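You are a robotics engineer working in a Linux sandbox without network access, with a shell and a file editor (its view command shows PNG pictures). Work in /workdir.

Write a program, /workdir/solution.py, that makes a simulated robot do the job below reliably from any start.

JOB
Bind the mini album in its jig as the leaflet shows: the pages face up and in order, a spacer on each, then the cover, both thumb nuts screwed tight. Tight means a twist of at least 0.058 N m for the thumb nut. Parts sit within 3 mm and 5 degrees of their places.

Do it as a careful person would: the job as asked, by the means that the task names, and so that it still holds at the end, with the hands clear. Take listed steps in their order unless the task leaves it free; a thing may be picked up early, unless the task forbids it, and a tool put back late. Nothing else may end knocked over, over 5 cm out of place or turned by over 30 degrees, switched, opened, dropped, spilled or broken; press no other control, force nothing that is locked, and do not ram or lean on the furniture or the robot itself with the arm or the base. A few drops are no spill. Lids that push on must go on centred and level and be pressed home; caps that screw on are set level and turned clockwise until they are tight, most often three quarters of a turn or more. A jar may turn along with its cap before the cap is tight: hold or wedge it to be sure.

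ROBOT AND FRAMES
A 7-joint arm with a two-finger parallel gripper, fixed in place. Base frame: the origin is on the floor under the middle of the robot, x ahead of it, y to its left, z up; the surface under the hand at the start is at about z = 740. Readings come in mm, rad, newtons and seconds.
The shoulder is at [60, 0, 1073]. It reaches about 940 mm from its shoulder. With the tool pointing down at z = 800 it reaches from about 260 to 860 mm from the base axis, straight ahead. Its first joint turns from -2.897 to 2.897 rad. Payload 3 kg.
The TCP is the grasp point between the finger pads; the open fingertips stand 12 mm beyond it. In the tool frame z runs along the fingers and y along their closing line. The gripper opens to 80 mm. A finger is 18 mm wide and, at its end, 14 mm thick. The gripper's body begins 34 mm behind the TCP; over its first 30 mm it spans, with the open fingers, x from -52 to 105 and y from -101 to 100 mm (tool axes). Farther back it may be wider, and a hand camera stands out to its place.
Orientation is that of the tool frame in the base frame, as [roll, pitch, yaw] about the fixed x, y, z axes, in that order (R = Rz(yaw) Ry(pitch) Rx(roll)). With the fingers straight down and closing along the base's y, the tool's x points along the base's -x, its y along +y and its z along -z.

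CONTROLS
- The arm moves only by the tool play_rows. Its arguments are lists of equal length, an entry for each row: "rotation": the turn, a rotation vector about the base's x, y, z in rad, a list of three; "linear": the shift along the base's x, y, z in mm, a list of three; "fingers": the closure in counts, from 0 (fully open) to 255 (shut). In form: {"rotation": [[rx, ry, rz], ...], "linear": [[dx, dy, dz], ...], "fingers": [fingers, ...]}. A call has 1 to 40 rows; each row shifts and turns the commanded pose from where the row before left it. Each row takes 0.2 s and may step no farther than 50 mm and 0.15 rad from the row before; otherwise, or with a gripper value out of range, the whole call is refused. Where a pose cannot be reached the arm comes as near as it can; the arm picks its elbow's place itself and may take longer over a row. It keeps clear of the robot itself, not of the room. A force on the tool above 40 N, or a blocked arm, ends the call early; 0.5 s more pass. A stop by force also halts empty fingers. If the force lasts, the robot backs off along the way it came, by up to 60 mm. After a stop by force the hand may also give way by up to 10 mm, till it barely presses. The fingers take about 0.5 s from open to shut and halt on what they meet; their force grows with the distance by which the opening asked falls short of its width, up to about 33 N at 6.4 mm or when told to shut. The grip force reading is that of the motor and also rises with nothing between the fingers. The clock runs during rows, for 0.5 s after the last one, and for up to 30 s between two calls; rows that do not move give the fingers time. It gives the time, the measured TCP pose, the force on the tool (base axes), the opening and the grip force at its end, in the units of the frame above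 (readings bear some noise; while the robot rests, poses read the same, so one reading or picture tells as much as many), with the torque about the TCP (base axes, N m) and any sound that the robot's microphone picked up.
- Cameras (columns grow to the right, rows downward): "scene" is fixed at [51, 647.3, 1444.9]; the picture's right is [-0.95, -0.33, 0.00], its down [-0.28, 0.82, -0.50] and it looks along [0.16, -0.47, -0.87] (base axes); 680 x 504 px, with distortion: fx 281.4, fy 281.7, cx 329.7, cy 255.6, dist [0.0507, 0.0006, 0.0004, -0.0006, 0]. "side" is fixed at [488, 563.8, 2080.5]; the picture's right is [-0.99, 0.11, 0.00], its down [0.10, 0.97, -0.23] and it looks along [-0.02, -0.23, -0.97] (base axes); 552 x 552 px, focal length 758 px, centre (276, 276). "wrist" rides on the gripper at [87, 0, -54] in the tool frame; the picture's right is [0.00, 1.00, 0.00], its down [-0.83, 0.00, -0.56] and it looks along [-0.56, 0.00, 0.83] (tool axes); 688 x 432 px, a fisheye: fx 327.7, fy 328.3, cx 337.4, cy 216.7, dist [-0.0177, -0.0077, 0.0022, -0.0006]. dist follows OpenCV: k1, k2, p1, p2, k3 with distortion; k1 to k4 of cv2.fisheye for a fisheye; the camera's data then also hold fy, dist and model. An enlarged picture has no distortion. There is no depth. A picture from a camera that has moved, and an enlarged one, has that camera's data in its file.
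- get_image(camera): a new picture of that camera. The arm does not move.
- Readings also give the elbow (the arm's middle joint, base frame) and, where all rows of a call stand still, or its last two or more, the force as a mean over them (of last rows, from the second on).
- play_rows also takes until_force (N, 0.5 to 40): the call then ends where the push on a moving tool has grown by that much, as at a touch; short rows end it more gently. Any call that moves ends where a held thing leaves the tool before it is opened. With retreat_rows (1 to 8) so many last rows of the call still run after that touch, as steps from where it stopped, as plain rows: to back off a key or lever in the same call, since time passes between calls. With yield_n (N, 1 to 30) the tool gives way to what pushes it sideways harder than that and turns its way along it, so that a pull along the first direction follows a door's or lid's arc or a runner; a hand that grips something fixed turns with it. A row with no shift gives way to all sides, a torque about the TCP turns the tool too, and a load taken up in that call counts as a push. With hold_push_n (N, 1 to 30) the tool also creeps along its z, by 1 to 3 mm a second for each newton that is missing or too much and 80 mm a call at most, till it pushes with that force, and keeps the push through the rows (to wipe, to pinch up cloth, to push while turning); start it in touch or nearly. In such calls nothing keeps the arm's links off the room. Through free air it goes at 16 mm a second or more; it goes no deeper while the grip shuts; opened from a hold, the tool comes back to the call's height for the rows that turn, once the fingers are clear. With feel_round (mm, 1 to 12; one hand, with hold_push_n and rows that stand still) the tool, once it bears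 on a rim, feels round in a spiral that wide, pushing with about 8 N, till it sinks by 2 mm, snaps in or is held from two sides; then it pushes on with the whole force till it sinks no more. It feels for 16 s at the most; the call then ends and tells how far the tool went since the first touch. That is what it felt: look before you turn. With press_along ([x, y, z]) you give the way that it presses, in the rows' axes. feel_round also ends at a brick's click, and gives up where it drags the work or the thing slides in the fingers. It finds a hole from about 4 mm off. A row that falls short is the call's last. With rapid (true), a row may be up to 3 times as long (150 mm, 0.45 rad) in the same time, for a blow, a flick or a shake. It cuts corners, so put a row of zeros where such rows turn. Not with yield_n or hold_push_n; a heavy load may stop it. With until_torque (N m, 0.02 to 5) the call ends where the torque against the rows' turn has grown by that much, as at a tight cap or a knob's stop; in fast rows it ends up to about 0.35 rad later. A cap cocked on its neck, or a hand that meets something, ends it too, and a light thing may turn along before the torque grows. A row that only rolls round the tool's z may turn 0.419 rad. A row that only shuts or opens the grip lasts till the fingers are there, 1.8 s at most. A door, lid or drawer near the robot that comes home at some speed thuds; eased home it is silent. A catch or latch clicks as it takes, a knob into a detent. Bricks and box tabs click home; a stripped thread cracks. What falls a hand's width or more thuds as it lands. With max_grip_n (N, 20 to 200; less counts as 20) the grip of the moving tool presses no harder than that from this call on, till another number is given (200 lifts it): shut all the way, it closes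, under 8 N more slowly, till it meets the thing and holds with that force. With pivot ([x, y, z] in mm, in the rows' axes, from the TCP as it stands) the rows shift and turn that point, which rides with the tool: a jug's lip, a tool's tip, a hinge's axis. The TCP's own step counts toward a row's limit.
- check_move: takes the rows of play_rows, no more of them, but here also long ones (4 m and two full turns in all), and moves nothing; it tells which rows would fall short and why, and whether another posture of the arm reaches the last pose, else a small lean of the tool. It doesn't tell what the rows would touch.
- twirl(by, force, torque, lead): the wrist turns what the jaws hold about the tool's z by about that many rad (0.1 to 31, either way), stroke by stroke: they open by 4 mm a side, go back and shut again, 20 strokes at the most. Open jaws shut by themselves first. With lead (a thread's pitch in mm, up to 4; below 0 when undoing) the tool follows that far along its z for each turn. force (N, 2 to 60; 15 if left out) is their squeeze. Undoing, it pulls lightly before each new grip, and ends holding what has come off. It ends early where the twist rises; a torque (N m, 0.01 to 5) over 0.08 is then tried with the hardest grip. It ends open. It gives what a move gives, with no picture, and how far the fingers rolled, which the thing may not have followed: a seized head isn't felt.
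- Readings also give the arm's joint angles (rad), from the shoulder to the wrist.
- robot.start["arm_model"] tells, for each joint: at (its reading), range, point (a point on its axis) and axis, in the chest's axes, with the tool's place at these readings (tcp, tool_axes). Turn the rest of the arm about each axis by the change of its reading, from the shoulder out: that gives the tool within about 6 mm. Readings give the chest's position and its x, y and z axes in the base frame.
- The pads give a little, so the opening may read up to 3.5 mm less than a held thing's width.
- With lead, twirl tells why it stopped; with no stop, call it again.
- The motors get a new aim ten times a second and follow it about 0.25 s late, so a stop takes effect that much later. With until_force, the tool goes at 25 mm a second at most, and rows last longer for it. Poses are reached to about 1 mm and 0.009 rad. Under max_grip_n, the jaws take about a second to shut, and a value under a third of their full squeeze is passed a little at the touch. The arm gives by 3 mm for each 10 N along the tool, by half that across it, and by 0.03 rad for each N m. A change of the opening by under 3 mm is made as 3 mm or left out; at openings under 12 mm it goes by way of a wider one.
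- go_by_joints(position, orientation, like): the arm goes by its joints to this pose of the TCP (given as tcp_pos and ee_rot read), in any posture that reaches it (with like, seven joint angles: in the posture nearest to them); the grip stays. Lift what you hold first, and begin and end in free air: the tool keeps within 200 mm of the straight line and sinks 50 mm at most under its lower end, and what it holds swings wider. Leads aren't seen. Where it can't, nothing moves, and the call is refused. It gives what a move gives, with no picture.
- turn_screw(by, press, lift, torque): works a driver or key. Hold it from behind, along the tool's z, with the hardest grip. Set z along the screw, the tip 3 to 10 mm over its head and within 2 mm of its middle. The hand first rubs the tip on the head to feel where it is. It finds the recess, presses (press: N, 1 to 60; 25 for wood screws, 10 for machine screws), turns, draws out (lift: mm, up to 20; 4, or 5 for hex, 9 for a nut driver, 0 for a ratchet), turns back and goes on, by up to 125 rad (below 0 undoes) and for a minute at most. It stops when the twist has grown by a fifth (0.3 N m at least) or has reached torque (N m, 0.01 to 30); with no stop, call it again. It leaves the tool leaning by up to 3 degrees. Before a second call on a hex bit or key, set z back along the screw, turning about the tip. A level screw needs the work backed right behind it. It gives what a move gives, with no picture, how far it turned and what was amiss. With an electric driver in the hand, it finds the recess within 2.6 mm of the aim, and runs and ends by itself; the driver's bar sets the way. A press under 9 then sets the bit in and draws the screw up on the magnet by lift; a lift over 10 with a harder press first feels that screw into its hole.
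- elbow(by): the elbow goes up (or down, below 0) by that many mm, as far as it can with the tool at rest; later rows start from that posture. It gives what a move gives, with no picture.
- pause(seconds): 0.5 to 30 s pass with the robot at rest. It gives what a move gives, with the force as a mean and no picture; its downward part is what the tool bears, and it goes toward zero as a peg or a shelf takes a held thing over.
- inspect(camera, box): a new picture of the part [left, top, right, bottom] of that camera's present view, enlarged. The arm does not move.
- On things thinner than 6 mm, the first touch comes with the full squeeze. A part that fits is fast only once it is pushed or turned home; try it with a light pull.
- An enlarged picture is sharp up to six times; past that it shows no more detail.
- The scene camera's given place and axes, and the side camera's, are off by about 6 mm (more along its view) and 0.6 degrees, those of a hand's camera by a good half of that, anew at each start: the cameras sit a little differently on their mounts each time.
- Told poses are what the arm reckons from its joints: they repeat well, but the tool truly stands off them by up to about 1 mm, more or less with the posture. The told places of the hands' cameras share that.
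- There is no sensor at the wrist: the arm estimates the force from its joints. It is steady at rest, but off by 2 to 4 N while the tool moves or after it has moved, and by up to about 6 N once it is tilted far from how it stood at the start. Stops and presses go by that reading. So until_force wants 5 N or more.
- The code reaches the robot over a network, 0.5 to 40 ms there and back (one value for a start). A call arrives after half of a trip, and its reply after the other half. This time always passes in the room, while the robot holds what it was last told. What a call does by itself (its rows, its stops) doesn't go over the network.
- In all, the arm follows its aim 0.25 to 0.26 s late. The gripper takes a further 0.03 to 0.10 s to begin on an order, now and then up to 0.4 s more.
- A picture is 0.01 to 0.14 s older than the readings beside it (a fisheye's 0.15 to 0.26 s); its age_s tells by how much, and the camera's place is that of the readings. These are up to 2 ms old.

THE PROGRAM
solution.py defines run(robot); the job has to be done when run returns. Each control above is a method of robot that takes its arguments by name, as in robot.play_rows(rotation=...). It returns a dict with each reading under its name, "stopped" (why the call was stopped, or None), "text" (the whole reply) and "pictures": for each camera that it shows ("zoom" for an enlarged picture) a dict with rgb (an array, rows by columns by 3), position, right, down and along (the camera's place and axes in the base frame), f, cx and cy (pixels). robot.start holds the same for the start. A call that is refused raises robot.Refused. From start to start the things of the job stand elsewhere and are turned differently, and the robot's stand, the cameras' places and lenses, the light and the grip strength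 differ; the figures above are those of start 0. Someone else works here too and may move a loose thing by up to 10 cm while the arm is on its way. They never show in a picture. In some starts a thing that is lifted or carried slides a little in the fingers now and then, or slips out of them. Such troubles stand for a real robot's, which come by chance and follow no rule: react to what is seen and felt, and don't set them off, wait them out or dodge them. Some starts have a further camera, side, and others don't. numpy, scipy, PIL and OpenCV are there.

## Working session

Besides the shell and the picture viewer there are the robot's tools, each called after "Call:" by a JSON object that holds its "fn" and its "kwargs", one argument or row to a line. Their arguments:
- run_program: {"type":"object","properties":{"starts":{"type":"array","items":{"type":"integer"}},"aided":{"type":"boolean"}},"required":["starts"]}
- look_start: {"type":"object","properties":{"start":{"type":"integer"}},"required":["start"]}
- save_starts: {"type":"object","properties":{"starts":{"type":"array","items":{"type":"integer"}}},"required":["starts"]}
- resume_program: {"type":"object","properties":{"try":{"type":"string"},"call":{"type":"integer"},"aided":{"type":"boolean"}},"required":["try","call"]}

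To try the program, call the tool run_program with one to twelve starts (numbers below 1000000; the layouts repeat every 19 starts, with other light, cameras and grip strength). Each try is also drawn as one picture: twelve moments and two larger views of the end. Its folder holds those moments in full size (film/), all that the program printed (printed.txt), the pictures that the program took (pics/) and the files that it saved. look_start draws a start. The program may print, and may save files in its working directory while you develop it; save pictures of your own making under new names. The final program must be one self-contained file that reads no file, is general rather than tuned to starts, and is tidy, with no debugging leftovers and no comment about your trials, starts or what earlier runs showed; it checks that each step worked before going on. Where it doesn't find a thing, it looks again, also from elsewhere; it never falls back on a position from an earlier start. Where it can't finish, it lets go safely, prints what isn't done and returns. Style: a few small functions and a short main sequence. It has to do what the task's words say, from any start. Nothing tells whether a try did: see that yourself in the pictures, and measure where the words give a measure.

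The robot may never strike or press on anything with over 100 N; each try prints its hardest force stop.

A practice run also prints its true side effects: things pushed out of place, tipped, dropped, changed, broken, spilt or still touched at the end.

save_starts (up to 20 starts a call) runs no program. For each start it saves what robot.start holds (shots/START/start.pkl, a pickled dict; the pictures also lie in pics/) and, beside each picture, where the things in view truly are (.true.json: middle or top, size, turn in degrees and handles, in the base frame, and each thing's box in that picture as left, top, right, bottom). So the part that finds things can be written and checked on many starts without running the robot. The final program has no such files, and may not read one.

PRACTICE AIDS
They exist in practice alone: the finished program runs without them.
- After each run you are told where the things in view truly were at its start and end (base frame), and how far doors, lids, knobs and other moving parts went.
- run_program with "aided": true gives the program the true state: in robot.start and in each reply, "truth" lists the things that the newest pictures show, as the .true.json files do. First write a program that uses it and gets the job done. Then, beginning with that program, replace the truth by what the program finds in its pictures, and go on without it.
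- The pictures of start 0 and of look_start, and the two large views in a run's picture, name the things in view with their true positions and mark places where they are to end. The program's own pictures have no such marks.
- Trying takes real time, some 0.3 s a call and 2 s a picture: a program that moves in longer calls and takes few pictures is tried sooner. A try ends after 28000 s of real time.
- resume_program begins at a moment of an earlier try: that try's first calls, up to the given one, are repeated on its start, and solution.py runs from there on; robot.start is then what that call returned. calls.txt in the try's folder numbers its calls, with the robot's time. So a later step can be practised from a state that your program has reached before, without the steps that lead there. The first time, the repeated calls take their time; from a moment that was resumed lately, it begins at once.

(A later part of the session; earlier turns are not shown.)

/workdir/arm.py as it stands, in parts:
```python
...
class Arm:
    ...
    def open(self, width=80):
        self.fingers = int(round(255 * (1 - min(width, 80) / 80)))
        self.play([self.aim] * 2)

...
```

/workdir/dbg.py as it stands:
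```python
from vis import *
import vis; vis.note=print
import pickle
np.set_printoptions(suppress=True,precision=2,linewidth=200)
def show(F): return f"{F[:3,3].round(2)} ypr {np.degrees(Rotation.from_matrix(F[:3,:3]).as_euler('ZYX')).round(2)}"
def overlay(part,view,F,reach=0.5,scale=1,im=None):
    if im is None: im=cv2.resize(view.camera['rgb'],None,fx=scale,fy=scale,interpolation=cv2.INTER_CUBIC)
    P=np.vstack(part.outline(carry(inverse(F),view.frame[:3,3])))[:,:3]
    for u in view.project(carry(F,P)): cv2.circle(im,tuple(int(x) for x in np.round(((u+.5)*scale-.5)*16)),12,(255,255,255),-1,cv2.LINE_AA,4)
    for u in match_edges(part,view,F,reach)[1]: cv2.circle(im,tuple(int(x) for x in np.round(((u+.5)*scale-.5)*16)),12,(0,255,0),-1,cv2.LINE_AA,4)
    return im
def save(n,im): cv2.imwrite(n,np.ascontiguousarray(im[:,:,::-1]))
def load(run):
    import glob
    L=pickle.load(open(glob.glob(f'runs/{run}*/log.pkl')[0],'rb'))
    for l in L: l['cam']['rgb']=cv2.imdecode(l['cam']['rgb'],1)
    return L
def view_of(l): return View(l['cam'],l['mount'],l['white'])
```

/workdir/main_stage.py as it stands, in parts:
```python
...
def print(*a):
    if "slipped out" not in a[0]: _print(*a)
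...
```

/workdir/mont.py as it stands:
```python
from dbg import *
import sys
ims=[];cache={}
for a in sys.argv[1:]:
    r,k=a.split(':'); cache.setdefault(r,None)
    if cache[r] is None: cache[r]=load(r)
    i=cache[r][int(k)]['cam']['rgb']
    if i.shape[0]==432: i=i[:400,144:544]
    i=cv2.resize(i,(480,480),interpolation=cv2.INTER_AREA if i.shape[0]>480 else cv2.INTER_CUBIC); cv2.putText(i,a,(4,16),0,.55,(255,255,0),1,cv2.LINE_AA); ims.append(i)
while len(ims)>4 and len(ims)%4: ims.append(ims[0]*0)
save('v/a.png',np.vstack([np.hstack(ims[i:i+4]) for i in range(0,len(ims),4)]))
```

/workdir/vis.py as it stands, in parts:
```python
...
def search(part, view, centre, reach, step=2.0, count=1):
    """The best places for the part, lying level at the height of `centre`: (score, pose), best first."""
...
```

```bash
cd /workdir && cat > st.py <<'EOF'
import sys,glob,re
# last staged episode of each run, condensed
for f in sorted(glob.glob(f'runs/{sys.argv[1]}*/notes.txt')):
    L=open(f).read().split('\n')
    idx=[i for i,l in enumerate(L) if 'STAGED' in l]
    print('==',f.split('/')[1],len(idx),'drops;',[ (L[a].split('STAGED ')[1].replace(' page','').replace(' strip',''), sum('hold ' in l or 'slid 0' in l for l in L[a:b])-(b<len(L))) for a,b in zip(idx,idx[1:]+[len(L)])])
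    if len(sys.argv)>2:
        n=int(sys.argv[3]) if len(sys.argv)>3 else -1
        ep=L[idx[n]:(idx+[len(L)])[idx.index(idx[n])+1]]
        ep=[re.sub(r' +',' ',l) for l in ep if not re.search(r'seen|pair|STOP stopped in row \d+: the force on the tool changed|  posts|holes',l)]
        print('\n'.join(l[:130] for l in ep[:int(sys.argv[2])]))
EOF
python st.py 057; python st.py 057_start235 45; python st.py 057_start238 10; grep seen runs/057_start238/notes.txt | tail -12
```

```text
== 057_start235 4 drops; [('heart 0 0', 2), ('spacer 2 88', 1), ('star 6 27', 1), ('spacer 8 4', 2)]
== 057_start237 8 drops; [('heart 0 43', 1), ('spacer 2 4', 1), ('star 6 -3', 2), ('spacer 8 5', 1), ('leaf 12 83', 1), ('spacer 14 2', 1), ('butterfly 18 17', 1), ('spacer 20 65', 12)]
== 057_start238 1 drops; [('heart 0 19', 12)]
== 057_start241 2 drops; [('heart 0 3', 2), ('spacer 2 -1', 3)]
== 057_start244 6 drops; [('heart 0 20', 4), ('spacer 2 91', 3), ('star 6 24', 1), ('spacer 8 -3', 1), ('leaf 12 29', 5), ('spacer 14 4', 5)]
== 057_start245 2 drops; [('heart 0 4', 2), ('spacer 2 6', 6)]
== 057_start235 4 drops; [('heart 0 0', 2), ('spacer 2 88', 1), ('star 6 27', 1), ('spacer 8 4', 2)]
[41] STAGED spacer strip 8 4
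[42] PLACED spacer strip [-0.09 -0.32 -1.27] ypr [ 0.04 -0.09 -0. ] [0.56, 0.35, 0.02, 0.02, 0.03, 0.02, 0.0] 306.8
[42] spine 0.0
[42] UNTANGLE [-0.239, 0.367, 1.112, 1.838, -0.258, 1.651, 0.187] [0.75, 0.18, 0.0, 1.848, -0.017, 1.611, -0.033] None [0.4 0. 0.4
[43] hold -5.35 [-14.19 -56.95 -7.12] ypr [ 0.86 -0.04 0.02] lean 0.0 0.0 1.0 [-5.8 1.5 37.4 40.4 76.4]
[43] touch [0.3 0.8 4.1] [0.2, -1.1, 0.2]
[43] slid -25.0 [0.7, 0.4, -0.3]
[44] hold -7.5 [ -3.84 -183.38 -3.45] ypr [16.61 -0.04 0.01] lean 0.0 0.0 1.0 [ 90.8 40.8 87.4 91.3 113.1]
[45] close spacer strip 0.84 [321.41 238.48 756.46] ypr [-28.27 0.22 0. ]
[45] at grip [-0.2 -0.2 -0.2] [0.3, -1.2, 1.0]
[46] level 44 err [[0.52, -0.34, -1.81], [0.51, -0.11, -0.77]] q 0.58 off [[0.52, -0.34], [0.51, -0.11]] F 0.4 held [-0.4 0.1 9.8]
[47] level 44 err [[0.47, 0.2, -0.03], [0.47, -0.3, 0.03]] q 0.6 off [[0.47, 0.2], [0.47, -0.3]] F -0.5 held [-0.8 -0.1 9.7] 14.8
[48] level 37.5 err [[-0.3, 0.07, 0.39], [-0.3, 0.35, 0.16]] q 0.52 off [[-0.3, 0.07], [-0.3, 0.35]] F 0.3 held [-0.5 0.2 9.5] 14.
[49] level 34 err [[0.81, -0.6, -0.46], [0.81, -0.34, -0.38]] q 0.5 off [[0.81, -0.6], [0.81, -0.34]] F 0.0 held [-0.9 -0.1 9.7] 1
[50] level 28.5 err [[0.23, 0.6, -0.33], [0.23, 0.87, 0.27]] q 0.51 off [[0.23, 0.6], [0.23, 0.87]] F 0.5 held [-0.6 0.4 9.7] 14.8
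[51] PLACED spacer strip [-0.54 -1.03 4.71] ypr [-0.14 0.54 -0. ] [0.96, 0.96, 0.54, 0.01, 0.03, 0.02, 0.0] 384.0
[51] spine 1.0
[52] close spacer strip 0.49 [466.18 382.07 774.96] ypr [-44.9 0.15 -0.02]
[53] PLACED spacer strip [-0.54 -1.06 4.77] ypr [-0.15 0.55 -0. ] [0.96, 0.96, 0.54, 0.01, 0.04, 0.02, 0.0] 394.6
[53] spine 1.0
[54] close spacer strip 0.49 [466.21 382.16 775.03] ypr [-44.86 0.17 0.04]
[55] PLACED spacer strip [-0.51 -1.05 4.76] ypr [-0.16 0.58 -0. ] [0.96, 0.96, 0.83, 0.02, 0.04, 0.04, 0.0] 404.6
[55] spine 1.0
[56] close spacer strip 0.52 [466.16 382.45 774.53] ypr [-44.79 1.52 0.07]
[57] PLACED spacer strip [-0.51 -1.04 4.77] ypr [-0.16 0.57 -0. ] [0.96, 0.96, 0.96, 0.01, 0.03, 0.02, 0.0] 414.8
[57] spine 1.0
[58] close spacer strip 0.49 [466.18 382.12 775.19] ypr [-44.88 0.22 -0. ]
[59] PLACED spacer strip [-0.54 -1.06 4.77] ypr [-0.16 0.57 -0. ] [0.96, 0.96, 0.96, 0.01, 0.03, 0.02, 0.0] 425.0
[59] spine 1.0

== 057_start238 1 drops; [('heart 0 19', 12)]
[10] STAGED heart page 0 19
[11] PLACED heart page [-0.16 -1.48 -0.64] ypr [0. 0.07 4.51] [0.17, 0.1, 0.15, 0.09, 0.09, 0.05, 0.06, 0.06, 0.02] 57.5
[11] spine 0.98
[12] hold -7.69 [-16.76 -6.81 18.02] ypr [ 0.43 1.38 30.41] lean 0.0 0.0 1.0 [ -5.1 33.2 42.1 47.3 114.1]
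[13] close heart page 0.96 [ 521.37 -146.6 774.98] ypr [-90.01 -0.18 32.22]
[13] at grip [-5.7 -0. 9.3] [-0.8, 2.4, 0.8]
[13] GRASP FAILED 67.5
[14] hold -7.07 [-16.9 -6.59 16.43] ypr [ 0.31 1.01 31.3 ] lean 0.0 0.0 -1.0 [ -5.8 32.2 43.2 44.6 113.6]
[15] close heart page 0.99 [ 521.88 -145.81 775.21] ypr [-89.75 0.23 32.42]
[15] at grip [-5.7 -0.5 9.8] [-2.4, 2.2, 0.6]
[14]   seen 0.63 0.93 True [-16.9   -6.59  16.43] ypr [ 0.31  1.01 31.3 ]
[14]   seen 0.38 0.23 True [-30.3   39.31  -6.25] ypr [-175.21  -11.71   26.2 ]
[16]   seen 0.44 1.0 True [-16.91  -6.6   16.82] ypr [ 0.06  0.28 31.47]
[17]   seen 0.45 1.0 True [-16.8   -6.9   17.31] ypr [ 0.05  0.16 31.44]
[18]   seen 0.45 0.94 True [-16.84  -6.81  17.65] ypr [ 0.15  0.4  31.98]
[19]   seen 0.45 0.99 True [-16.69  -6.93  17.56] ypr [ 0.17  0.41 32.27]
[20]   seen 0.45 1.0 True [-16.69  -6.87  17.35] ypr [ 0.05  0.14 31.83]
[21]   seen 0.45 1.0 True [-16.86  -6.99  17.12] ypr [-0.03  0.   30.74]
[22]   seen 0.44 0.99 True [-16.97  -7.3   17.12] ypr [-0.01  0.03 31.12]
[23]   seen 0.44 0.99 True [-16.6   -7.38  17.19] ypr [-0.01  0.01 30.55]
[24]   seen 0.44 0.99 True [-16.52  -7.41  17.55] ypr [ 0.    0.02 31.05]
[25]   seen 0.42 0.99 True [-17.09  -7.09  17.42] ypr [ 0.07  0.1  31.3 ]
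```

```bash
cd /workdir && sed -n '/^\[16\]/,$p' runs/057_start238/notes.txt | cut -c1-220 | head -12; python st.py 057_start241 34 | grep -v ' level '; python st.py 057_start245 70 | cut -c1-100 | awk 'NR<60'; python mont.py 057_start235:42 057_start235:43 057_start235:52 057_start238:12 057_start241:24 057_start241:25 057_start245:24 057_start245:25
```

```text
[16]   seen 0.44 1.0 True [-16.91  -6.6   16.82] ypr [ 0.06  0.28 31.47]
[16] hold -7.25 [-16.91  -6.6   16.82] ypr [ 0.06  0.28 31.47] lean 0.0 -14.0 1.0 [ -5.6  32.3  42.9  46.3 114.9]
[16] STOP , approached as far as the arm can: row 2 (row 2: joint 6, 7 at its end (1 is at the shoul [485.8, -103.5, 920.3] [-0.7, 0.5, -0.1] 79.5 108.0
[16] STOP , approached as far as the arm can: row 1 (row 1: joint 6, 7 at its end (1 is at the shoul [484.1, -104.6, 922.3] [-0.9, 0.2, -0.6] 79.5 108.7
[17]   seen 0.45 1.0 True [-16.8   -6.9   17.31] ypr [ 0.05  0.16 31.44]
[17] hold -7.06 [-16.8   -6.9   17.31] ypr [ 0.05  0.16 31.44] lean 0.0 14.0 -1.0 [ -5.6  32.6  43.6  46.6 115.6]
[17] STOP , approached as far as the arm can: row 1 (row 1: joint 5, 6, 7 at its end (1 is at the sh [483.7, -105.8, 919.8] [-1.0, 0.2, 0.1] 79.5 111.4
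[17] STOP , approached as far as the arm can: row 1 (row 1: joint 5, 6, 7 at its end (1 is at the sh [483.8, -105.8, 919.9] [-0.9, -0.3, 0.0] 79.5 112.1
[18]   seen 0.45 0.94 True [-16.84  -6.81  17.65] ypr [ 0.15  0.4  31.98]
[18] hold -5.89 [-16.84  -6.81  17.65] ypr [ 0.15  0.4  31.98] lean 0.0 -28.0 1.0 [ -5.4  33.5  43.9  47.5 115.8]
[18] STOP , approached as far as the arm can: row 1 (row 1: joint 5, 6 at its end (1 is at the shoul [482.6, -105.8, 917.9] [-0.6, -1.1, -0.2] 79.5 115.1
[18] STOP , approached as far as the arm can: row 1 (row 1: joint 5, 6 at its end (1 is at the shoul [482.1, -107.5, 917.8] [-0.9, -0.8, 0.3] 79.5 115.8
== 057_start241 2 drops; [('heart 0 3', 2), ('spacer 2 -1', 3)]
[22] STAGED spacer strip 2 -1
[23] PLACED spacer strip [ 0.23 0.15 15. ] ypr [ 0.01 -0.13 -0. ] [0.0, 0.22, 0.22, 0.36, 0.18, 0.02, 0.02, 0.06] 165.3
[23] spine 0.3
[24] hold -6.03 [-14.47 -61.17 -3.28] ypr [-0.9 -0.06 0.02] lean 0.0 14.0 -1.0 [-5.4 16.1 46.2 49.3 80.2]
[24] touch [-0.1 0.2 0.4] [-0.9, 0.4, 1.8]
[24] slid -25.0 [1.9, 2.0, 7.2]
[25] hold -7.85 [-11.05 37.95 1.89] ypr [ 7.16 -0.06 0.01] lean 0.0 0.0 1.0 [-3.6 6.9 13.4 16.3 85.3]
[25] touch [ 0.5 0.4 32.1] [-0.3, -0.1, 0.7]
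[25] slid 25.0 [-1.1, -0.5, 0.3]
[26] hold -6.76 [ -16.5 -163.44 -2.22] ypr [-1.06 -0.06 0.02] lean 0.0 0.0 1.0 [ 92. 37.5 100. 91. 119.3]
[27] close spacer strip 0.86 [326.3 261.53 755.43] ypr [-46.34 -0.19 0.04]
[27] at grip [-0.2 -0.6 -0. ] [-0.1, 0.6, 0.1]
[29] FAR-refused 0.43 0.59 [-4.63 0. 0.01] ypr [-0. -0.05 -0.18]
[30] FAR-refused 0.46 0.61 [-3.92 0. -0.01] ypr [ 0.01 0.03 -0.11]
[32] PLACED spacer strip [0.35 0.21 4.15] ypr [-0.05 0.02 0. ] [0.96, 0.96, 0.96, 0.02, 0.01, 0.02, 0.03, 0.01] 262.3
[32] spine 1.0
[33] close spacer strip 0.74 [467.91 379.54 769.43] ypr [-45.3 1.17 0.19]
[33] at grip [ 0.2 -0.1 0.5] [0.3, -0.1, 1.0]
[34] FAR-refused 0.43 0.66 [-3.53 -0. -0.03] ypr [ 0.01 -0.04 0.18]
[35] FAR-refused 0.47 0.64 [-4.41 0. 0. ] ypr [-0. 0.01 0.01]
[36] FAR-refused 0.48 0.6 [-4.66 0.01 0.01] ypr [ 0. -0.02 0.03]
[37] FAR-refused 0.48 0.64 [-5.41 -0. -0.04] ypr [ 0.01 -0.02 -0.07]
[38] PLACED spacer strip [-0.34 0.21 4.12] ypr [-0. 0.08 0. ] [0.96, 0.96, 0.96, 0.02, 0.01, 0.03, 0.03, 0.01] 303.3
[38] spine 1.0
[39] close spacer strip 0.77 [467.21 380.05 770.31] ypr [-45.2 1.18 0.33]
[39] at grip [-0.3 -0.3 0.1] [-1.2, -0.5, 1.3]
== 057_start245 2 drops; [('heart 0 4', 2), ('spacer 2 6', 6)]
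[21] STAGED spacer strip 2 6
[22] PLACED spacer strip [-0.86 -0.07 28.32] ypr [0.02 0.09 0. ] [0.04, 0.0, 0.0, 0.01, 0.01, 0.15, 
[22] spine 0.0
[23] hold -16.73 [-0.71 9.28 8.15] ypr [ 0.94 -0.09 -0. ] lean 0.0 -21.0 1.0 [-1.4 8.6 19.6 22.6 91.
[24] close spacer strip 0.79 [563.56 407.35 767.48] ypr [-43.99 -0.16 0.07]
[24] at grip [-0. 0.2 -0.3] [-0.1, -0.3, -1.0]
[24] GRASP FAILED 3.2
[25] hold -7.55 [ 2.03 -184.04 -4.57] ypr [ 3.18 -0.09 -0.01] lean 0.0 0.0 1.0 [108.7 40.8 116.7 107
[26] close spacer strip 0.86 [430.7 267.68 755.05] ypr [-41.74 -0.29 0.25]
[26] at grip [-0.1 0.1 -0.1] [0.7, -1.1, 0.0]
[27] level 44 err [[-1.38, -0.44, 5.79], [-1.46, 0.63, 2.24]] q 0.83 off [[-1.38, -0.44], [-1.46, 0.
[28] level 44 err [[-1.39, 0.06, 2.63], [-1.4, -0.12, 1.12]] q 0.79 off [[-1.39, 0.06], [-1.4, -0.12
[29] FAR 0.58 0.78 [0.22 0.16 1.32] ypr [ 0.19 -1.73 -0.55]
[29] level 44 err [[-0.88, 0.57, 1.9], [-0.89, 0.18, 0.62]] q 0.78 off [[-0.88, 0.57], [-0.89, 0.18]
[30] level 44 err [[-0.76, 0.22, 1.57], [-0.76, -0.23, 1.52]] q 0.77 off [[-0.76, 0.22], [-0.76, -0.
[31] level 44 err [[-1.19, 0.28, 2.02], [-1.2, 0.75, 0.97]] q 0.8 off [[-1.19, 0.28], [-1.2, 0.75]] 
[32] level 44 err [[-1.49, 0.51, 0.63], [-1.49, 0.44, 0.23]] q 0.78 off [[-1.49, 0.51], [-1.49, 0.44
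[33] level 44 err [[-1.19, 0.14, -0.32], [-1.19, -0.07, -0.52]] q 0.79 off [[-1.19, 0.14], [-1.19, -
[34] FAR 0.57 0.79 [0.23 0.17 1.6 ] ypr [ 0.22 -2.04 -0.48]
[34] level 37.5 err [[-2.13, 0.27, 5.05], [-2.13, 0.41, 5.4]] q 0.79 off [[-2.13, 0.27], [-2.13, 0.4
[35] level 44 err [[-1.48, 0.02, -0.19], [-1.48, 0.14, -0.32]] q 0.78 off [[-1.81, 0.33], [-1.81, 0.
[36] FAR 0.55 0.75 [0.23 0.15 1.67] ypr [ 0.17 -2.13 -0.3 ]
[36] level 37.5 err [[-3.0, 0.01, 4.19], [-3.0, 0.12, 3.81]] q 0.75 off [[-3.33, 0.32], [-3.33, 0.43
[37] FAR 0.55 0.77 [0.25 0.17 1.48] ypr [ 0.21 -1.91 -0.14]
[37] level 44 err [[-1.8, 0.76, 0.83], [-1.82, 0.93, -1.15]] q 0.77 off [[-1.75, 0.13], [-1.77, 0.3]
[38] level 44 err [[-2.33, 0.97, 0.44], [-2.33, 1.18, 0.24]] q 0.75 off [[-2.27, 0.34], [-2.27, 0.55
[39] level 44 err [[-2.15, 0.66, 1.06], [-2.15, 0.77, 0.69]] q 0.64 off [[-2.09, 0.03], [-2.09, 0.13
[40] level 44 err [[-2.03, 0.58, 0.03], [-2.03, 0.58, -0.04]] q 0.76 off [[-1.97, -0.06], [-1.97, -0
[41] level 44 err [[-1.87, 0.5, 0.22], [-1.87, 0.47, 0.28]] q 0.77 off [[-1.82, -0.13], [-1.82, -0.1
[42] level 44 err [[-2.28, 0.21, 1.91], [-2.29, 0.3, 0.77]] q 0.66 off [[-2.23, -0.43], [-2.23, -0.3
[43] PLACED spacer strip [-0.82 -0.04 28.36] ypr [0.02 0.08 0. ] [0.04, 0.0, 0.01, 0.01, 0.01, 0.19,
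[43] spine 0.0
[44] hold -13.95 [ 7.36 -183. -4.64] ypr [ 2.25 -0.09 -0. ] lean 0.0 0.0 1.0 [109.5 40.8 117.5 108.5
[45] close spacer strip 0.87 [434.67 264.81 755.24] ypr [-42.73 -0.34 0.08]
[45] at grip [ 0.1 -0. -0. ] [0.8, 0.2, 0.1]
[46] level 44 err [[-2.26, -0.59, 5.09], [-2.33, 0.05, 1.79]] q 0.76 off [[-2.26, -0.59], [-2.33, 0.
[47] FAR 0.48 0.74 [0.19 0.14 0.88] ypr [ 0.13 -1.28 -0.76]
[47] level 44 err [[-0.67, 0.09, 2.91], [-0.7, 0.92, 0.82]] q 0.74 off [[-0.67, 0.09], [-0.7, 0.92]]
[48] level 44 err [[-0.13, 0.24, 1.77], [-0.13, 0.32, 1.07]] q 0.8 off [[-0.13, 0.24], [-0.13, 0.32]
[49] level 44 err [[-0.37, 0.44, 2.07], [-0.37, 0.53, 1.16]] q 0.78 off [[-0.37, 0.44], [-0.37, 0.53
[50] level 44 err [[-0.69, 0.34, 2.43], [-0.69, 0.32, 1.66]] q 0.78 off [[-0.69, 0.34], [-0.69, 0.32
[51] level 44 err [[-0.6, 0.29, 2.39], [-0.6, 0.3, 1.64]] q 0.79 off [[-0.6, 0.29], [-0.6, 0.3]] F 3
[52] level 44 err [[-0.93, 0.26, 3.1], [-0.93, 0.3, 2.03]] q 0.78 off [[-0.93, 0.26], [-0.93, 0.3]] 
[53] FAR 0.55 0.79 [0.22 0.2 1.35] ypr [ 0.22 -1.73 -0.51]
[53] level 44 err [[-0.8, 0.68, 2.82], [-0.8, 1.02, 1.8]] q 0.79 off [[-0.8, 0.68], [-0.8, 1.02]] F 
[54] level 44 err [[-0.32, 0.66, 2.54], [-0.32, 1.03, 1.92]] q 0.77 off [[-0.32, 0.66], [-0.32, 1.03
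[55] level 44 err [[-0.19, 0.6, 2.34], [-0.19, 0.89, 1.98]] q 0.78 off [[-0.19, 0.6], [-0.19, 0.89]]
[56] level 44 err [[-0.09, 0.53, 2.2], [-0.1, 0.82, 1.82]] q 0.78 off [[-0.09, 0.53], [-0.1, 0.82]] 
[57] level 44 err [[-0.08, 0.53, 2.21], [-0.09, 0.77, 1.81]] q 0.78 off [[-0.08, 0.53], [-0.09, 0.77
[58] level 44 err [[0.28, 0.13, 1.91], [0.28, 0.23, 1.76]] q 0.8 off [[0.28, 0.13], [0.28, 0.23]] F 
[59] level 44 err [[0.18, 0.26, 2.04], [0.18, 0.48, 1.65]] q 0.78 off [[0.18, 0.26], [0.18, 0.48]] F
[60] PLACED spacer strip [-0.85 -0.06 28.32] ypr [0.02 0.11 0. ] [0.09, 0.0, 0.01, 0.01, 0.01, 0.11,
[60] spine 0.0
[61] hold -13.61 [ 9.73 -181.84 -3.9 ] ypr [ 2.05 -0.09 -0. ] lean 0.0 0.0 1.0 [108.7 41.5 116.7 107
[62] close spacer strip 0.86 [437.69 263.18 754.52] ypr [-42.91 -0.68 0.04]
[62] BY HOLES
[62] at grip [0.4 0.4 0.1] [0.6, 1.2, 0.3]
[63] level 44 err [[-1.49, -0.22, 3.92], [-1.58, 0.84, 0.12]] q 0.76 off [[-1.49, -0.22], [-1.58, 0.
```

View /workdir/v/a.png

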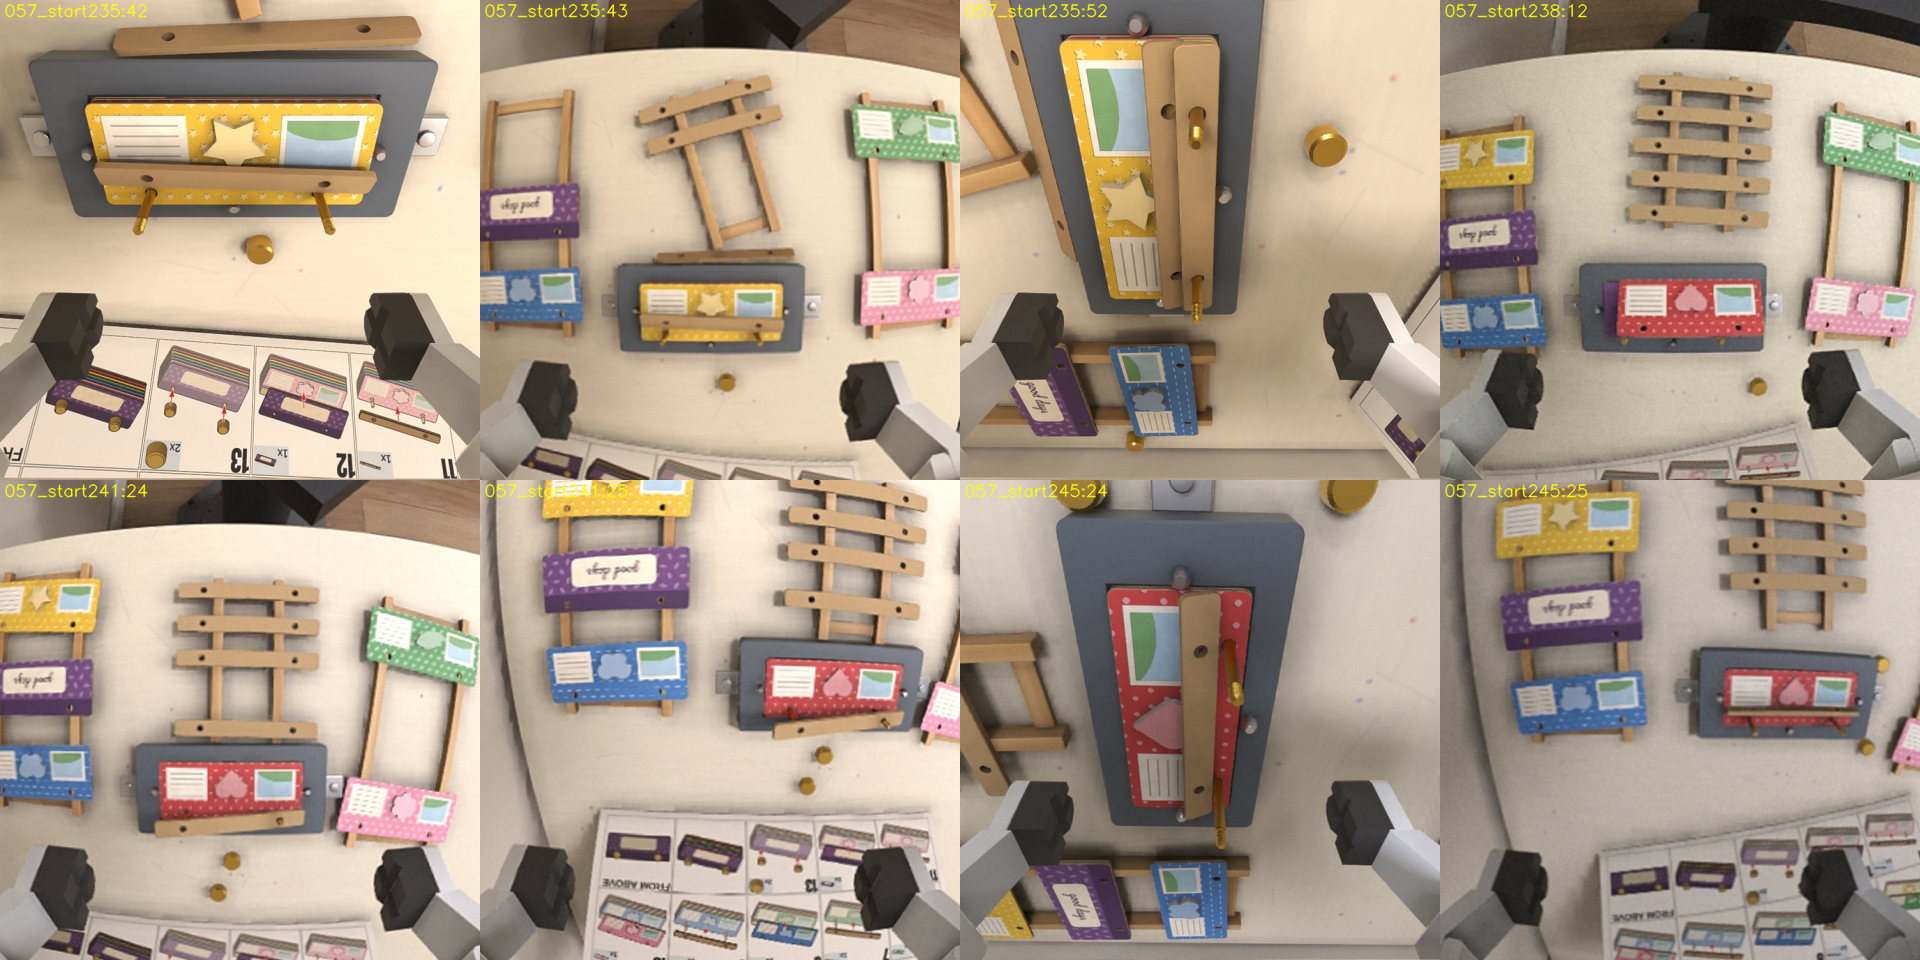

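```bash
cd /workdir && cat runs/0*/notes.txt | grep STOP | sed -E 's/^\[[0-9]+\] //; s/[0-9]+//g' | cut -c1-70 | sort | uniq -c | sort -rn | head -8; cat > t59.py <<'EOF'
import glob,re,numpy as np
n=0; out=[]
for f in sorted(glob.glob('runs/0*/notes.txt')+glob.glob('runs/0*/printed.txt')):
    t=open(f).read()
    m=re.search(r'mount .* album \[([^\]]*)\] ypr \[([^\]]*)\]',t)
    if not m: continue
    n+=1
    a=np.array(m[1].split(),float); yaw=np.radians(float(m[2].split()[0]))
    R=np.array([[np.cos(yaw),np.sin(yaw),0],[-np.sin(yaw),np.cos(yaw),0],[0,0,1]])
    part=org=None
    for l in t.split('\n'):
        c=re.search(r'close (\w+) \w+ [\d.]+ \[([^\]]*)\]',l)
        if c: part=c[1]; org=R@(np.array(c[2].split(),float)-a)
        if 'STOP' in l and ('left the' in l or 'held' in l):
            p=np.array(eval(re.findall(r'\[[-\d., ]+\]',l)[-2]))
            out.append((part,f.split('/')[1],org.round().tolist(),(R@(p-a)).round().tolist()))
print(n,'runs',len(out),'slips')
for o in sorted(out): print(*o)
EOF
python t59.py
```

```text
    391 STOP stopped in row : the force on the tool changed by as much as was 
     46 STOP stopped in row : the held thing left the tool; the commanded pose
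     29 STOP , approached as far as the arm can: row  (row : the arm would mee
     19 STOP , approached as far as the arm can: row  (row : joint ,  at its e
     18 STOP stopped in row : the force on the tool passed its limit at  N (th
      6 STOP , approached as far as the arm can: row  (row : the arm is stretc
      3 STOP , approached as far as the arm can: row  (row : joint  at its end
      2 STOP , approached as far as the arm can: row  (row : joint , ,  at its
195 runs 46 slips
album 027_start117 [212.0, -41.0, -5.0] [1.0, -0.0, 57.0]
album 046_start217 [224.0, -113.0, -5.0] [144.0, -74.0, 77.0]
butterfly 036_start150 [218.0, 9.0, -5.0] [2.0, 0.0, 44.0]
butterfly 046_start216 [206.0, -10.0, -5.0] [206.0, -10.0, 76.0]
butterfly 053_start226 [218.0, 10.0, -5.0] [1.0, 0.0, 57.0]
flower 024_start84 [-228.0, 37.0, -5.0] [-103.0, 13.0, 76.0]
flower 027_start114 [-243.0, -12.0, -6.0] [1.0, 0.0, 57.0]
flower 036_start145 [-238.0, 32.0, -5.0] [-237.0, 31.0, 76.0]
flower 036_start167 [-227.0, -19.0, -5.0] [-227.0, -19.0, 62.0]
flower 051_start216 [-230.0, -10.0, -5.0] [-230.0, -10.0, 76.0]
heart 026_start110 [-236.0, -108.0, -5.0] [1.0, -1.0, 34.0]
heart 027_start118 [-229.0, -41.0, -5.0] [0.0, -1.0, 57.0]
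heart 035_start139 [-240.0, -93.0, -5.0] [-21.0, -8.0, 76.0]
heart 046_start218 [-223.0, -87.0, -5.0] [-0.0, 0.0, 22.0]
leaf 021_start52 [-207.0, -127.0, -6.0] [1.0, 1.0, 57.0]
leaf 024_start84 [-201.0, -141.0, -5.0] [0.0, -0.0, 58.0]
leaf 035_start134 [-225.0, -205.0, -5.0] [-105.0, -98.0, 76.0]
leaf 045_start34 [-245.0, -198.0, -6.0] [-95.0, -77.0, 76.0]
leaf 051_start217 [-202.0, -140.0, -5.0] [-117.0, -81.0, 76.0]
leaf 053_start219 [-229.0, -175.0, -5.0] [-130.0, -100.0, 76.0]
spacer 008_start0 [0.0, -215.0, -3.0] [-0.0, 20.0, 32.0]
spacer 021_start54 [10.0, -234.0, -2.0] [-1.0, 20.0, 47.0]
spacer 021_start55 [0.0, -150.0, -2.0] [16.0, -139.0, 76.0]
spacer 027_start122 [-18.0, -89.0, -3.0] [1.0, 22.0, 60.0]
spacer 035_start134 [-25.0, -202.0, -2.0] [-1.0, 21.0, 60.0]
spacer 035_start139 [24.0, -171.0, -2.0] [24.0, -171.0, 53.0]
spacer 043_start19 [-1.0, 20.0, 11.0] [-1.0, 20.0, 27.0]
spacer 043_start19 [-1.0, 21.0, 10.0] [0.0, 20.0, 29.0]
spacer 044_start3 [6.0, -80.0, -3.0] [6.0, -80.0, 50.0]
spacer 051_start213 [-23.0, -146.0, -2.0] [-10.0, -55.0, 76.0]
spacer 051_start213 [-1.0, -210.0, -1.0] [-0.0, -47.0, 76.0]
star 023_start26 [205.0, -189.0, -5.0] [45.0, -41.0, 76.0]
star 035_start139 [224.0, -168.0, -5.0] [36.0, -27.0, 76.0]
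star 046_start216 [206.0, -190.0, -5.0] [0.0, 0.0, 71.0]
star 046_start217 [211.0, -203.0, -5.0] [1.0, -1.0, 59.0]
star 046_start219 [217.0, -158.0, -4.0] [216.0, -158.0, 76.0]
star 050_start231 [198.0, -129.0, -5.0] [197.0, -129.0, 63.0]
star 051_start213 [219.0, -133.0, -5.0] [110.0, -68.0, 76.0]
star 051_start216 [205.0, -190.0, -5.0] [205.0, -191.0, 52.0]
star 051_start217 [211.0, -203.0, -5.0] [77.0, -74.0, 76.0]
star 052_start218 [198.0, -209.0, -5.0] [-0.0, -0.0, 58.0]
thumb 021_start69 [165.0, 200.0, -8.0] [108.0, 26.0, 77.0]
thumb 036_start147 [-307.0, -139.0, -9.0] [-83.0, -37.0, 75.0]
thumb 036_start147 [-307.0, -137.0, -9.0] [-307.0, -138.0, 75.0]
thumb 050_start231 [-107.0, -81.0, -8.0] [-107.0, -81.0, 69.0]
thumb 053_start223 [-122.0, -86.0, -7.0] [-122.0, -86.0, 42.0]
```

```bash
cd /workdir && grep -E '^\[4[34]\] +(seen|pair)' runs/057_start235/notes.txt | cut -c1-100; grep -E '^\[2[45]\] +(seen|pair)' runs/057_start241/notes.txt | grep -v -E ' -(9[0-9]|1[0-9][0-9])\.' | cut -c1-100;  python st.py 057_start237 44 | cut -c1-110; python st.py 057_start244 200 | grep -v -e ' level ' -e FAR | cut -c1-125 | head -40
```

```text
[43]   seen 0.84 0.91 True [   6.76 -216.29   -3.02] ypr [16.62 -0.04  0.01]
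[43]   seen 0.81 0.82 True [  -3.51 -183.75   -5.1 ] ypr [16.36 -0.04  0.01]
[43]   seen 0.78 0.94 False [-0.87  8.35 13.24] ypr [-2.08 -0.04  0.02]
[43]   seen 0.72 0.69 False [-268.33  -93.54   -2.6 ] ypr [-86.81   0.02   0.04]
[43]   seen 0.68 0.67 False [-179.88  -95.2   -25.5 ] ypr [-90.15   7.61   0.09]
[43]   seen 0.63 0.62 True [-14.19 -56.95  -7.12] ypr [ 0.86 -0.04  0.02]
[43]   seen 0.62 0.9 False [ 168.72 -196.58  -41.39] ypr [ 99.51 -24.53  -2.85]
[43]   seen 0.61 0.59 False [ 251.93 -164.49   -4.89] ypr [89.35 -0.02 -0.03]
[43]   pair [   6.35 -215.45   -2.42] ypr [-163.43    0.04   -0.01]
[43]   pair [  -3.52 -182.77   -2.05] ypr [-163.55    0.04   -0.01]
[44]   seen 0.85 0.95 True [-18.88 -51.57 -33.62] ypr [ 3.04 16.1   1.14]
[44]   seen 0.82 0.9 True [  -3.84 -183.38   -3.45] ypr [16.61 -0.04  0.01]
[44]   seen 0.8 0.88 True [-4.48 15.33 -5.71] ypr [ 3.53 14.9  -0.07]
[44]   seen 0.71 0.68 False [-165.68 -110.98   -1.06] ypr [-86.54   0.02   0.03]
[44]   seen 0.67 0.76 False [-281.41  -99.02  -20.49] ypr [-70.6  -15.23   3.04]
[44]   seen 0.63 0.65 False [ -53.68 -145.85  -29.4 ] ypr [-76.43   6.18   0.48]
[44]   seen 0.58 0.23 False [  18.95 -139.99   -4.59] ypr [-73.33   0.01   0.04]
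[44]   seen 0.52 0.26 False [ 255.   -169.16   -5.09] ypr [89.59 -0.02 -0.03]
[44]   pair [  -3.13 -183.32   -1.86] ypr [-163.53    0.04   -0.01]
[44]   pair [-13.7  -55.96  -7.65] ypr [179.91   0.04  -0.02]
[24]   seen 0.89 0.98 False [ 9.58 36.37 -2.07] ypr [ -5.66 -30.84   4.19]
[24]   seen 0.81 0.92 True [-14.47 -61.17  -3.28] ypr [-0.9  -0.06  0.02]
[24]   seen 0.73 0.72 False [-256.34  -57.18  -27.45] ypr [82.22  0.46 -1.55]
[24]   seen 0.64 1.0 False [-168.03  -68.27  -66.56] ypr [80.04 -5.01 -1.25]
[24]   pair [-14.28 -60.69  -3.65] ypr [178.98   0.06  -0.02]
[25]   seen 0.87 0.86 True [-11.05  37.95   1.89] ypr [ 7.16 -0.06  0.01]
[25]   seen 0.76 0.9 True [-15.31 -84.52  -4.17] ypr [-1.19 -0.06  0.02]
[25]   seen 0.75 0.65 False [-140.74  -60.6    -4.43] ypr [82.11 -0.03 -0.07]
[25]   seen 0.72 0.84 False [-240.14  -58.23   -5.11] ypr [ 57.55 -22.26   7.23]
[25]   pair [-14.55 -84.7   -2.29] ypr [179.05   0.06  -0.02]
== 057_start237 8 drops; [('heart 0 43', 1), ('spacer 2 4', 1), ('star 6 -3', 2), ('spacer 8 5', 1), ('leaf 12
[82] STAGED spacer strip 20 65
[83] PLACED spacer strip [ 0.01 0.05 10.43] ypr [ 0.01 -0.02 0. ] [0.01, 0.01, 0.03, 0.02, 0.0] 607.2
[83] spine 0.02
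[84] hold -14.7 [ -5.92 -44.71 3.18] ypr [-2.99 0.07 0.02] lean 0.0 0.0 1.0 [-5.6 14.1 35.7 31.2 86.6]
[85] close spacer strip 0.93 [ 229.77 -453.95 761.2 ] ypr [-137.85 -0.96 -0.1 ]
[85] BY HOLES
[85] at grip [ 0. -0.2 22.6] [-1.8, -0.1, 2.8]
[85] GRASP FAILED 20.0
[86] hold -10.53 [ -5.3 -45.14 4.75] ypr [-2.93 0.07 0.02] lean 0.0 0.0 -1.0 [-6. 14.7 37.2 35.7 88.2]
[87] close spacer strip 0.93 [ 230.19 -453.16 760.51] ypr [-137.69 1.04 -0.53]
[87] at grip [ 0.1 -0.8 25.8] [-1.8, -1.1, 1.3]
[87] GRASP FAILED 20.5
[88] hold -10.6 [ -5.81 -43.86 4.06] ypr [-2.55 0.07 0.02] lean 0.0 -14.0 1.0 [-4.6 4.6 36.5 30.8 87.5]
[88] touch [ 0.1 -0.1 15.3] [-0.6, -0.6, 2.6]
[88] slid 25.0 [-2.7, 1.9, 4.7]
[89] hold -10.1 [ -5.86 -43.76 2.66] ypr [-2.86 0.07 0.02] lean 0.0 14.0 -1.0 [-5.4 5.2 35.1 34.9 86.1]
[90] close spacer strip 0.92 [ 230.5 -453.14 759.99] ypr [-137.75 1.16 0.02]
[90] at grip [ 0.5 -1.1 22. ] [-2.7, -0.2, 0.1]
[90] GRASP FAILED 20.5
[91] hold -9.44 [ -5.56 -44.27 3.07] ypr [-2.64 0.07 0.02] lean 0.0 -28.0 1.0 [-4.1 3.6 35.6 31.1 86.5]
[92] close spacer strip 0.92 [ 229.47 -454.27 761.08] ypr [-137.88 -0.73 -0.07]
[92] BY HOLES
[92] at grip [ 0.1 -0.6 17. ] [-1.2, 0.4, 2.8]
[92] GRASP FAILED 20.5
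[93] hold -13.07 [ 5.62 -70. 1.88] ypr [-12.34 0.07 0.01] lean 0.0 0.0 1.0 [-0.7 2.4 34.4 37.4 85.4]
[94] close spacer strip 0.77 [ 205.78 -442.53 758.24] ypr [-146.96 1.12 0.5 ]
[94] at grip [-0. 0.7 7.5] [-1.2, -1.4, -0.6]
[94] GRASP FAILED 20.5
[95] hold -8.35 [ -5.92 -44.74 2.74] ypr [-1.07 0.07 0.02] lean 0.0 28.0 -1.0 [-6.2 3.2 35.2 34.6 86.2]
[95] touch [-0.3 -0.2 1.9] [-1.7, 0.8, -0.9]
[95] slid 25.0 [-4.9, 5.0, 5.0]
[96] hold -7.85 [ -8.89 -43.07 -12.23] ypr [ 1.76 10.39 0.4 ] lean 0.0 0.0 1.0 [-6.4 5.6 13.1 19.6 61.3]
[96] touch [ 0.1 -0.9 16.7] [-0.6, -1.5, 0.4]
[96] slid -25.0 [-0.6, -2.3, -1.6]
[97] hold -6.76 [ -4.71 -57.72 -5.4 ] ypr [3.46 0.08 0.03] lean 0.0 0.0 1.0 [-6.6 7.1 27.1 30.1 78.1]
[97] touch [-0.1 -0.5 7.2] [-1.4, -0.2, 1.8]
[97] slid -25.0 [1.0, -4.0, 6.3]
[98] hold -9.96 [ -4.08 -83.1 0.23] ypr [3.39 0.07 0.03] lean 0.0 0.0 1.0 [12.2 6.8 36.7 35.7 83.7]
[99] close spacer strip 0.65 [ 201.33 -427.02 760.06] ypr [-131.2 2.41 -1.23]
[99] BY HOLES
[99] at grip [ 0.6 -0.1 4.3] [-0.5, -0.8, -0.4]
[99] GRASP FAILED 20.5
[100] hold -8.24 [ -1.93 -82.77 -6.71] ypr [3.67 0.07 0.03] lean 0.0 14.0 -1.0 [11. 11. 34.9 32.6 76.8]
[101] close spacer strip 0.39 [ 201.27 -427.2 754.78] ypr [-131.69 -0.16 -0.79]
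== 057_start244 6 drops; [('heart 0 20', 4), ('spacer 2 91', 3), ('star 6 24', 1), ('spacer 8 -3', 1), ('leaf 12 29', 5), ('s
[76] STAGED spacer strip 14 4
[77] PLACED spacer strip [-0.01 0.12 16.17] ypr [ 0. -0.01 0. ] [0.01, 0.0, 0.0, 0.02, 0.02, 0.02] 652.8
[77] spine 0.0
[78] hold -17.75 [-1.37 5.8 20.56] ypr [-0.16 -0.03 0.09] lean 0.0 0.0 1.0 [ -1. 21.1 32.1 35. 104. ]
[79] close spacer strip 0.81 [631.29 336.12 779.4 ] ypr [-45.13 -0.18 -0.14]
[79] at grip [ 0. -0.3 0.4] [-0.7, -1.4, 1.1]
[79] GRASP FAILED 4.8
[80] hold -7.03 [ -5.63 -82.97 0.33] ypr [ 8.66 -5.83 0. ] lean 0.0 0.0 1.0 [10.9 -0.7 41. 40.3 80.9]
[81] close spacer strip 0.73 [565.23 279.47 746.05] ypr [-35.44 -1.6 -0.9 ]
[81] at grip [0.2 0.4 1.3] [-3.1, -1.2, 3.9]
[81] GRASP FAILED 0.0
[82] hold -7.14 [ 1.05 13.13 3.85] ypr [ -5.11 -13.04 -0.34] lean 0.0 0.0 1.0 [-6.7 7.7 24.3 7.1 76.1]
[83] close spacer strip 0.84 [632.55 336.98 778.1 ] ypr [-44.69 -3.29 0.16]
[83] at grip [-0.1 0.4 1.9] [-2.7, -2.6, 3.6]
[83] GRASP FAILED 5.0
[84] hold -5.97 [-11.78 -84.55 -7.99] ypr [ 7.28 -9.7 0.21] lean 0.0 21.0 -1.0 [10.2 4.4 37.4 35.3 72. ]
[85] close spacer strip 0.92 [564.31 277.5 745.19] ypr [-36.03 -0.97 0.16]
[85] at grip [-0.3 0.1 10.1] [0.3, -1.4, 0.6]
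[85] GRASP FAILED 19.9
[86] hold -6.3 [ 3.34 -215.34 -3.27] ypr [ 9.92 -0.05 0.09] lean 0.0 0.0 1.0 [127. 56.8 135. 126. 125.5]
[87] close spacer strip 0.86 [479.31 176.07 756.3 ] ypr [-35.11 0.37 0.21]
[87] at grip [-0. -0.3 0.1] [-0.7, -1.5, -0.3]
[92] PLACED spacer strip [-0.36 -1.28 15.22] ypr [ 0.03 -0.02 -0. ] [0.11, 0.11, 0.89, 0.89, 0.84, 0.02] 793.1
[92] spine 1.0
[93] close spacer strip 0.86 [641.27 347.41 790.93] ypr [-45.2 -3.24 -1.31]
[93] at grip [ 0. 0.1 -0.6] [-0.6, -0.7, 0.1]
[100] PLACED spacer strip [ 0.36 -1.38 15.22] ypr [-0.03 0.01 -0. ] [0.11, 0.11, 0.85, 0.85, 0.89, 0.02] 831.8
[100] spine 1.0
[101] close spacer strip 0.89 [641.8 347.04 790.81] ypr [-45.37 -3.33 -1.13]
[101] at grip [-0.5 0.3 -0.3] [-0.8, -2.0, -1.5]
[130] PLACED spacer strip [-0.08 -0.45 23.59] ypr [ 0.02 -0.06 -0. ] [0.01, 0.0, 0.1, 0.07, 0.98, 0.98] 903.0
[130] spine 1.0
[131] close spacer strip 0.73 [644.72 343.3 799.99] ypr [-44.94 0.14 -0.25]
[131] at grip [ 0.1 -0.2 0.4] [0.2, -2.2, -0.7]
[159] PLACED spacer strip [ 0.1 -0.49 23.08] ypr [ 0.01 -0.05 -0. ] [0.04, 0.16, 0.11, 0.21, 0.97, 0.97] 969.3
[159] spine 1.0
[160] close spacer strip 0.81 [642.52 343.93 811.23] ypr [-45.09 -1.83 -0.32]
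[160] at grip [-0.2 0. 0.1] [0.1, -0.3, 0.4]
[160] GRASP FAILED 0.0
```

```bash
cd /workdir && python st.py 057_start244 20 0 | grep -v -e ' level ' | cut -c1-110;  python st.py 057_start244 22 4 | grep -v -e ' level ' | cut -c1-110; grep -n 'passed its limit' runs/057_start244/notes.txt | cut -c1-20,100-200; awk '$1>=12 && $1<=16' runs/057_start238/joints.txt | cut -c1-96
```

```text
== 057_start244 6 drops; [('heart 0 20', 4), ('spacer 2 91', 3), ('star 6 24', 1), ('spacer 8 -3', 1), ('leaf 
[10] STAGED heart page 0 20
[11] PLACED heart page [-0.3 -1.99 2.8 ] ypr [-0.1 0.08 8.89] [0.14, 0.18, 0.09, 0.09, 0.09, 0.1, 0.05, 0.05, 
[11] spine 0.82
[12] hold -6.94 [-17.62 -8.13 18.23] ypr [-0.4 -0.24 31.64] lean 0.0 0.0 1.0 [ -6.2 34.1 45.1 48.1 117.1]
[13] close heart page 0.89 [612.41 336.83 775.41] ypr [-44.98 0.07 32.54]
[13] at grip [-4.5 -4.1 8.5] [-0.8, -0.6, 1.8]
[13] GRASP FAILED 67.2
[14] hold -7.22 [-17.79 -6.97 17.15] ypr [ 0.13 0.87 31.41] lean 0.0 0.0 -1.0 [ -5.8 32.9 43.9 45.7 114.7]
[15] close heart page 0.99 [612.01 337.22 775.37] ypr [-44.92 0.19 32.78]
[15] at grip [-3.4 -4.1 9.1] [-0.2, -2.4, 0.3]
[15] GRASP FAILED 67.0
[16] hold -6.85 [-18.05 -8.27 19.54] ypr [ 0.32 0.76 32.58] lean 0.0 -14.0 1.0 [ -5.7 36.3 46. 50.3 118. ]
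[16] touch [ 0.3 0.6 10.7] [-0.9, -2.7, 0.1]
[16] slid -25.0 [1.3, -0.3, 0.0]
[17] hold -12.17 [-18.39 -11.67 7.28] ypr [-1.08 0.06 0.1 ] lean 0.0 0.0 1.0 [ 3.7 7.8 18.8 21.8 90.8]
[18] close heart page 0.94 [609.7 333.8 764.74] ypr [-44.96 3.31 -0.15]
[18] at grip [-0.5 0.1 0.4] [-0.4, -1.4, -0.6]
== 057_start244 6 drops; [('heart 0 20', 4), ('spacer 2 91', 3), ('star 6 24', 1), ('spacer 8 -3', 1), ('leaf 
[59] STAGED leaf page 12 29
[60] PLACED leaf page [ 0.44 0.43 27.93] ypr [-0.14 0.34 -1.27] [0.02, 0.02, 0.01, 0.02, 0.02, 0.03] 478.5
[60] spine 0.0
[61] hold -8.57 [-23.4 -19.06 11.78] ypr [ 2.44 -0.07 0.1 ] lean 0.0 0.0 1.0 [-3.7 12.3 23.3 26.3 95.3]
[62] close leaf page 0.89 [598.89 332. 771.29] ypr [-43. -3.58 0.7 ]
[62] at grip [ 0.3 -0.2 2.3] [-2.4, -2.0, 5.7]
[67] PLACED leaf page [0.15 0.02 0.35] ypr [ 0.1 0.07 -0.12] [0.94, 0.94, 0.94, 0.37, 0.37, 0.07] 522.1
[67] spine 1.0
[68] hold -3.13 [ -9.56 -88.09 -4.83] ypr [ 9.39 -0.04 0.09] lean 0.0 0.0 1.0 [15.2 3.4 37.8 36.8 78.8]
[69] close spacer strip 0.65 [560.4 273.14 745.68] ypr [-35.6 -0.95 -0.52]
[69] at grip [-0. 0.6 1.8] [-1.8, -2.4, 4.7]
[69] GRASP FAILED 0.0
[70] hold -2.17 [ -7.56 -82.3 -2.04] ypr [ 9.56 -0.05 0.09] lean 0.0 0.0 -1.0 [ 9.7 -1.4 37.8 39.5 81.6]
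[71] close spacer strip 1.0 [565.27 278.57 745.36] ypr [-35.42 -1.04 -0.01]
[71] at grip [0.7 0.2 2.2] [-0.1, 0.3, 0.2]
[71] GRASP FAILED 0.0
[71] STOP stopped in row 1: the force on the tool passed its limit at 40 N (the readings are from af [565.7, 2
[72] hold -3.46 [-12.44 -81.47 0.53] ypr [9.88 6.69 0.03] lean 0.0 -14.0 1.0 [11.4 2.4 34.9 39.2 74.8]
228:[71] STOP stoppeom af [565.7, 278.8, 756.4] [-0.9, -0.1, 0.4] 12.2 565.8
  12.00   67.60  485.70 -139.70  837.50   -0.20    0.21   -0.01    2.50    2.15    0.16   -0.76 
  13.00   68.90  485.70 -139.70  837.10   -0.20    0.22   -0.02    2.50    2.15    0.17   -0.77 
  13.00   73.50  511.10 -146.60  791.50   -0.12    0.40   -0.12    2.37    2.40    0.24   -1.02 
  13.00   74.50  511.10 -146.60  791.50   -0.12    0.40   -0.12    2.37    2.40    0.24   -1.02 
  13.00   76.60  484.60 -146.00  833.10   -0.15    0.23   -0.10    2.49    2.30    0.20   -0.94 
  13.00   77.70  484.60 -146.00  833.10   -0.15    0.23   -0.10    2.49    2.30    0.20   -0.94 
  13.00   78.40  484.60 -146.00  834.50   -0.15    0.23   -0.10    2.49    2.29    0.19   -0.93 
  13.00   82.70  488.60 -283.30 1048.10   -0.36   -0.01   -0.20    2.11   -0.09    1.17   -0.52 
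  14.00   89.40  485.60 -155.60  834.20   -0.58    0.35   -0.03    2.71   -0.77   -0.48   -1.40 
  15.00   90.70  485.60 -155.50  834.20   -0.58    0.35   -0.03    2.71   -0.77   -0.48   -1.40 
  15.00   95.00  511.60 -146.40  792.20   -0.59    0.53    0.09    2.65   -0.44   -0.57   -1.66 
  15.00   95.90  511.60 -146.50  792.10   -0.59    0.53    0.09    2.65   -0.44   -0.57   -1.66 
  15.00   98.00  484.40 -146.60  833.60   -0.68    0.35    0.12    2.76   -0.56   -0.52   -1.59 
  15.00   99.10  484.40 -146.60  833.60   -0.68    0.35    0.12    2.76   -0.56   -0.52   -1.59 
  15.00   99.80  484.60 -146.10  834.80   -0.68    0.35    0.12    2.76   -0.56   -0.52   -1.58 
  15.00  104.20  486.10 -100.20  928.70   -0.12    0.21    0.09    2.20    2.64   -0.56   -3.64 
  16.00  108.00  485.80 -103.50  920.30    0.18    0.27   -0.27    2.15    2.80   -0.57   -3.66 
  16.00  108.70  484.10 -104.60  922.30    0.18    0.26   -0.27    2.16    2.80   -0.57   -3.64 
```

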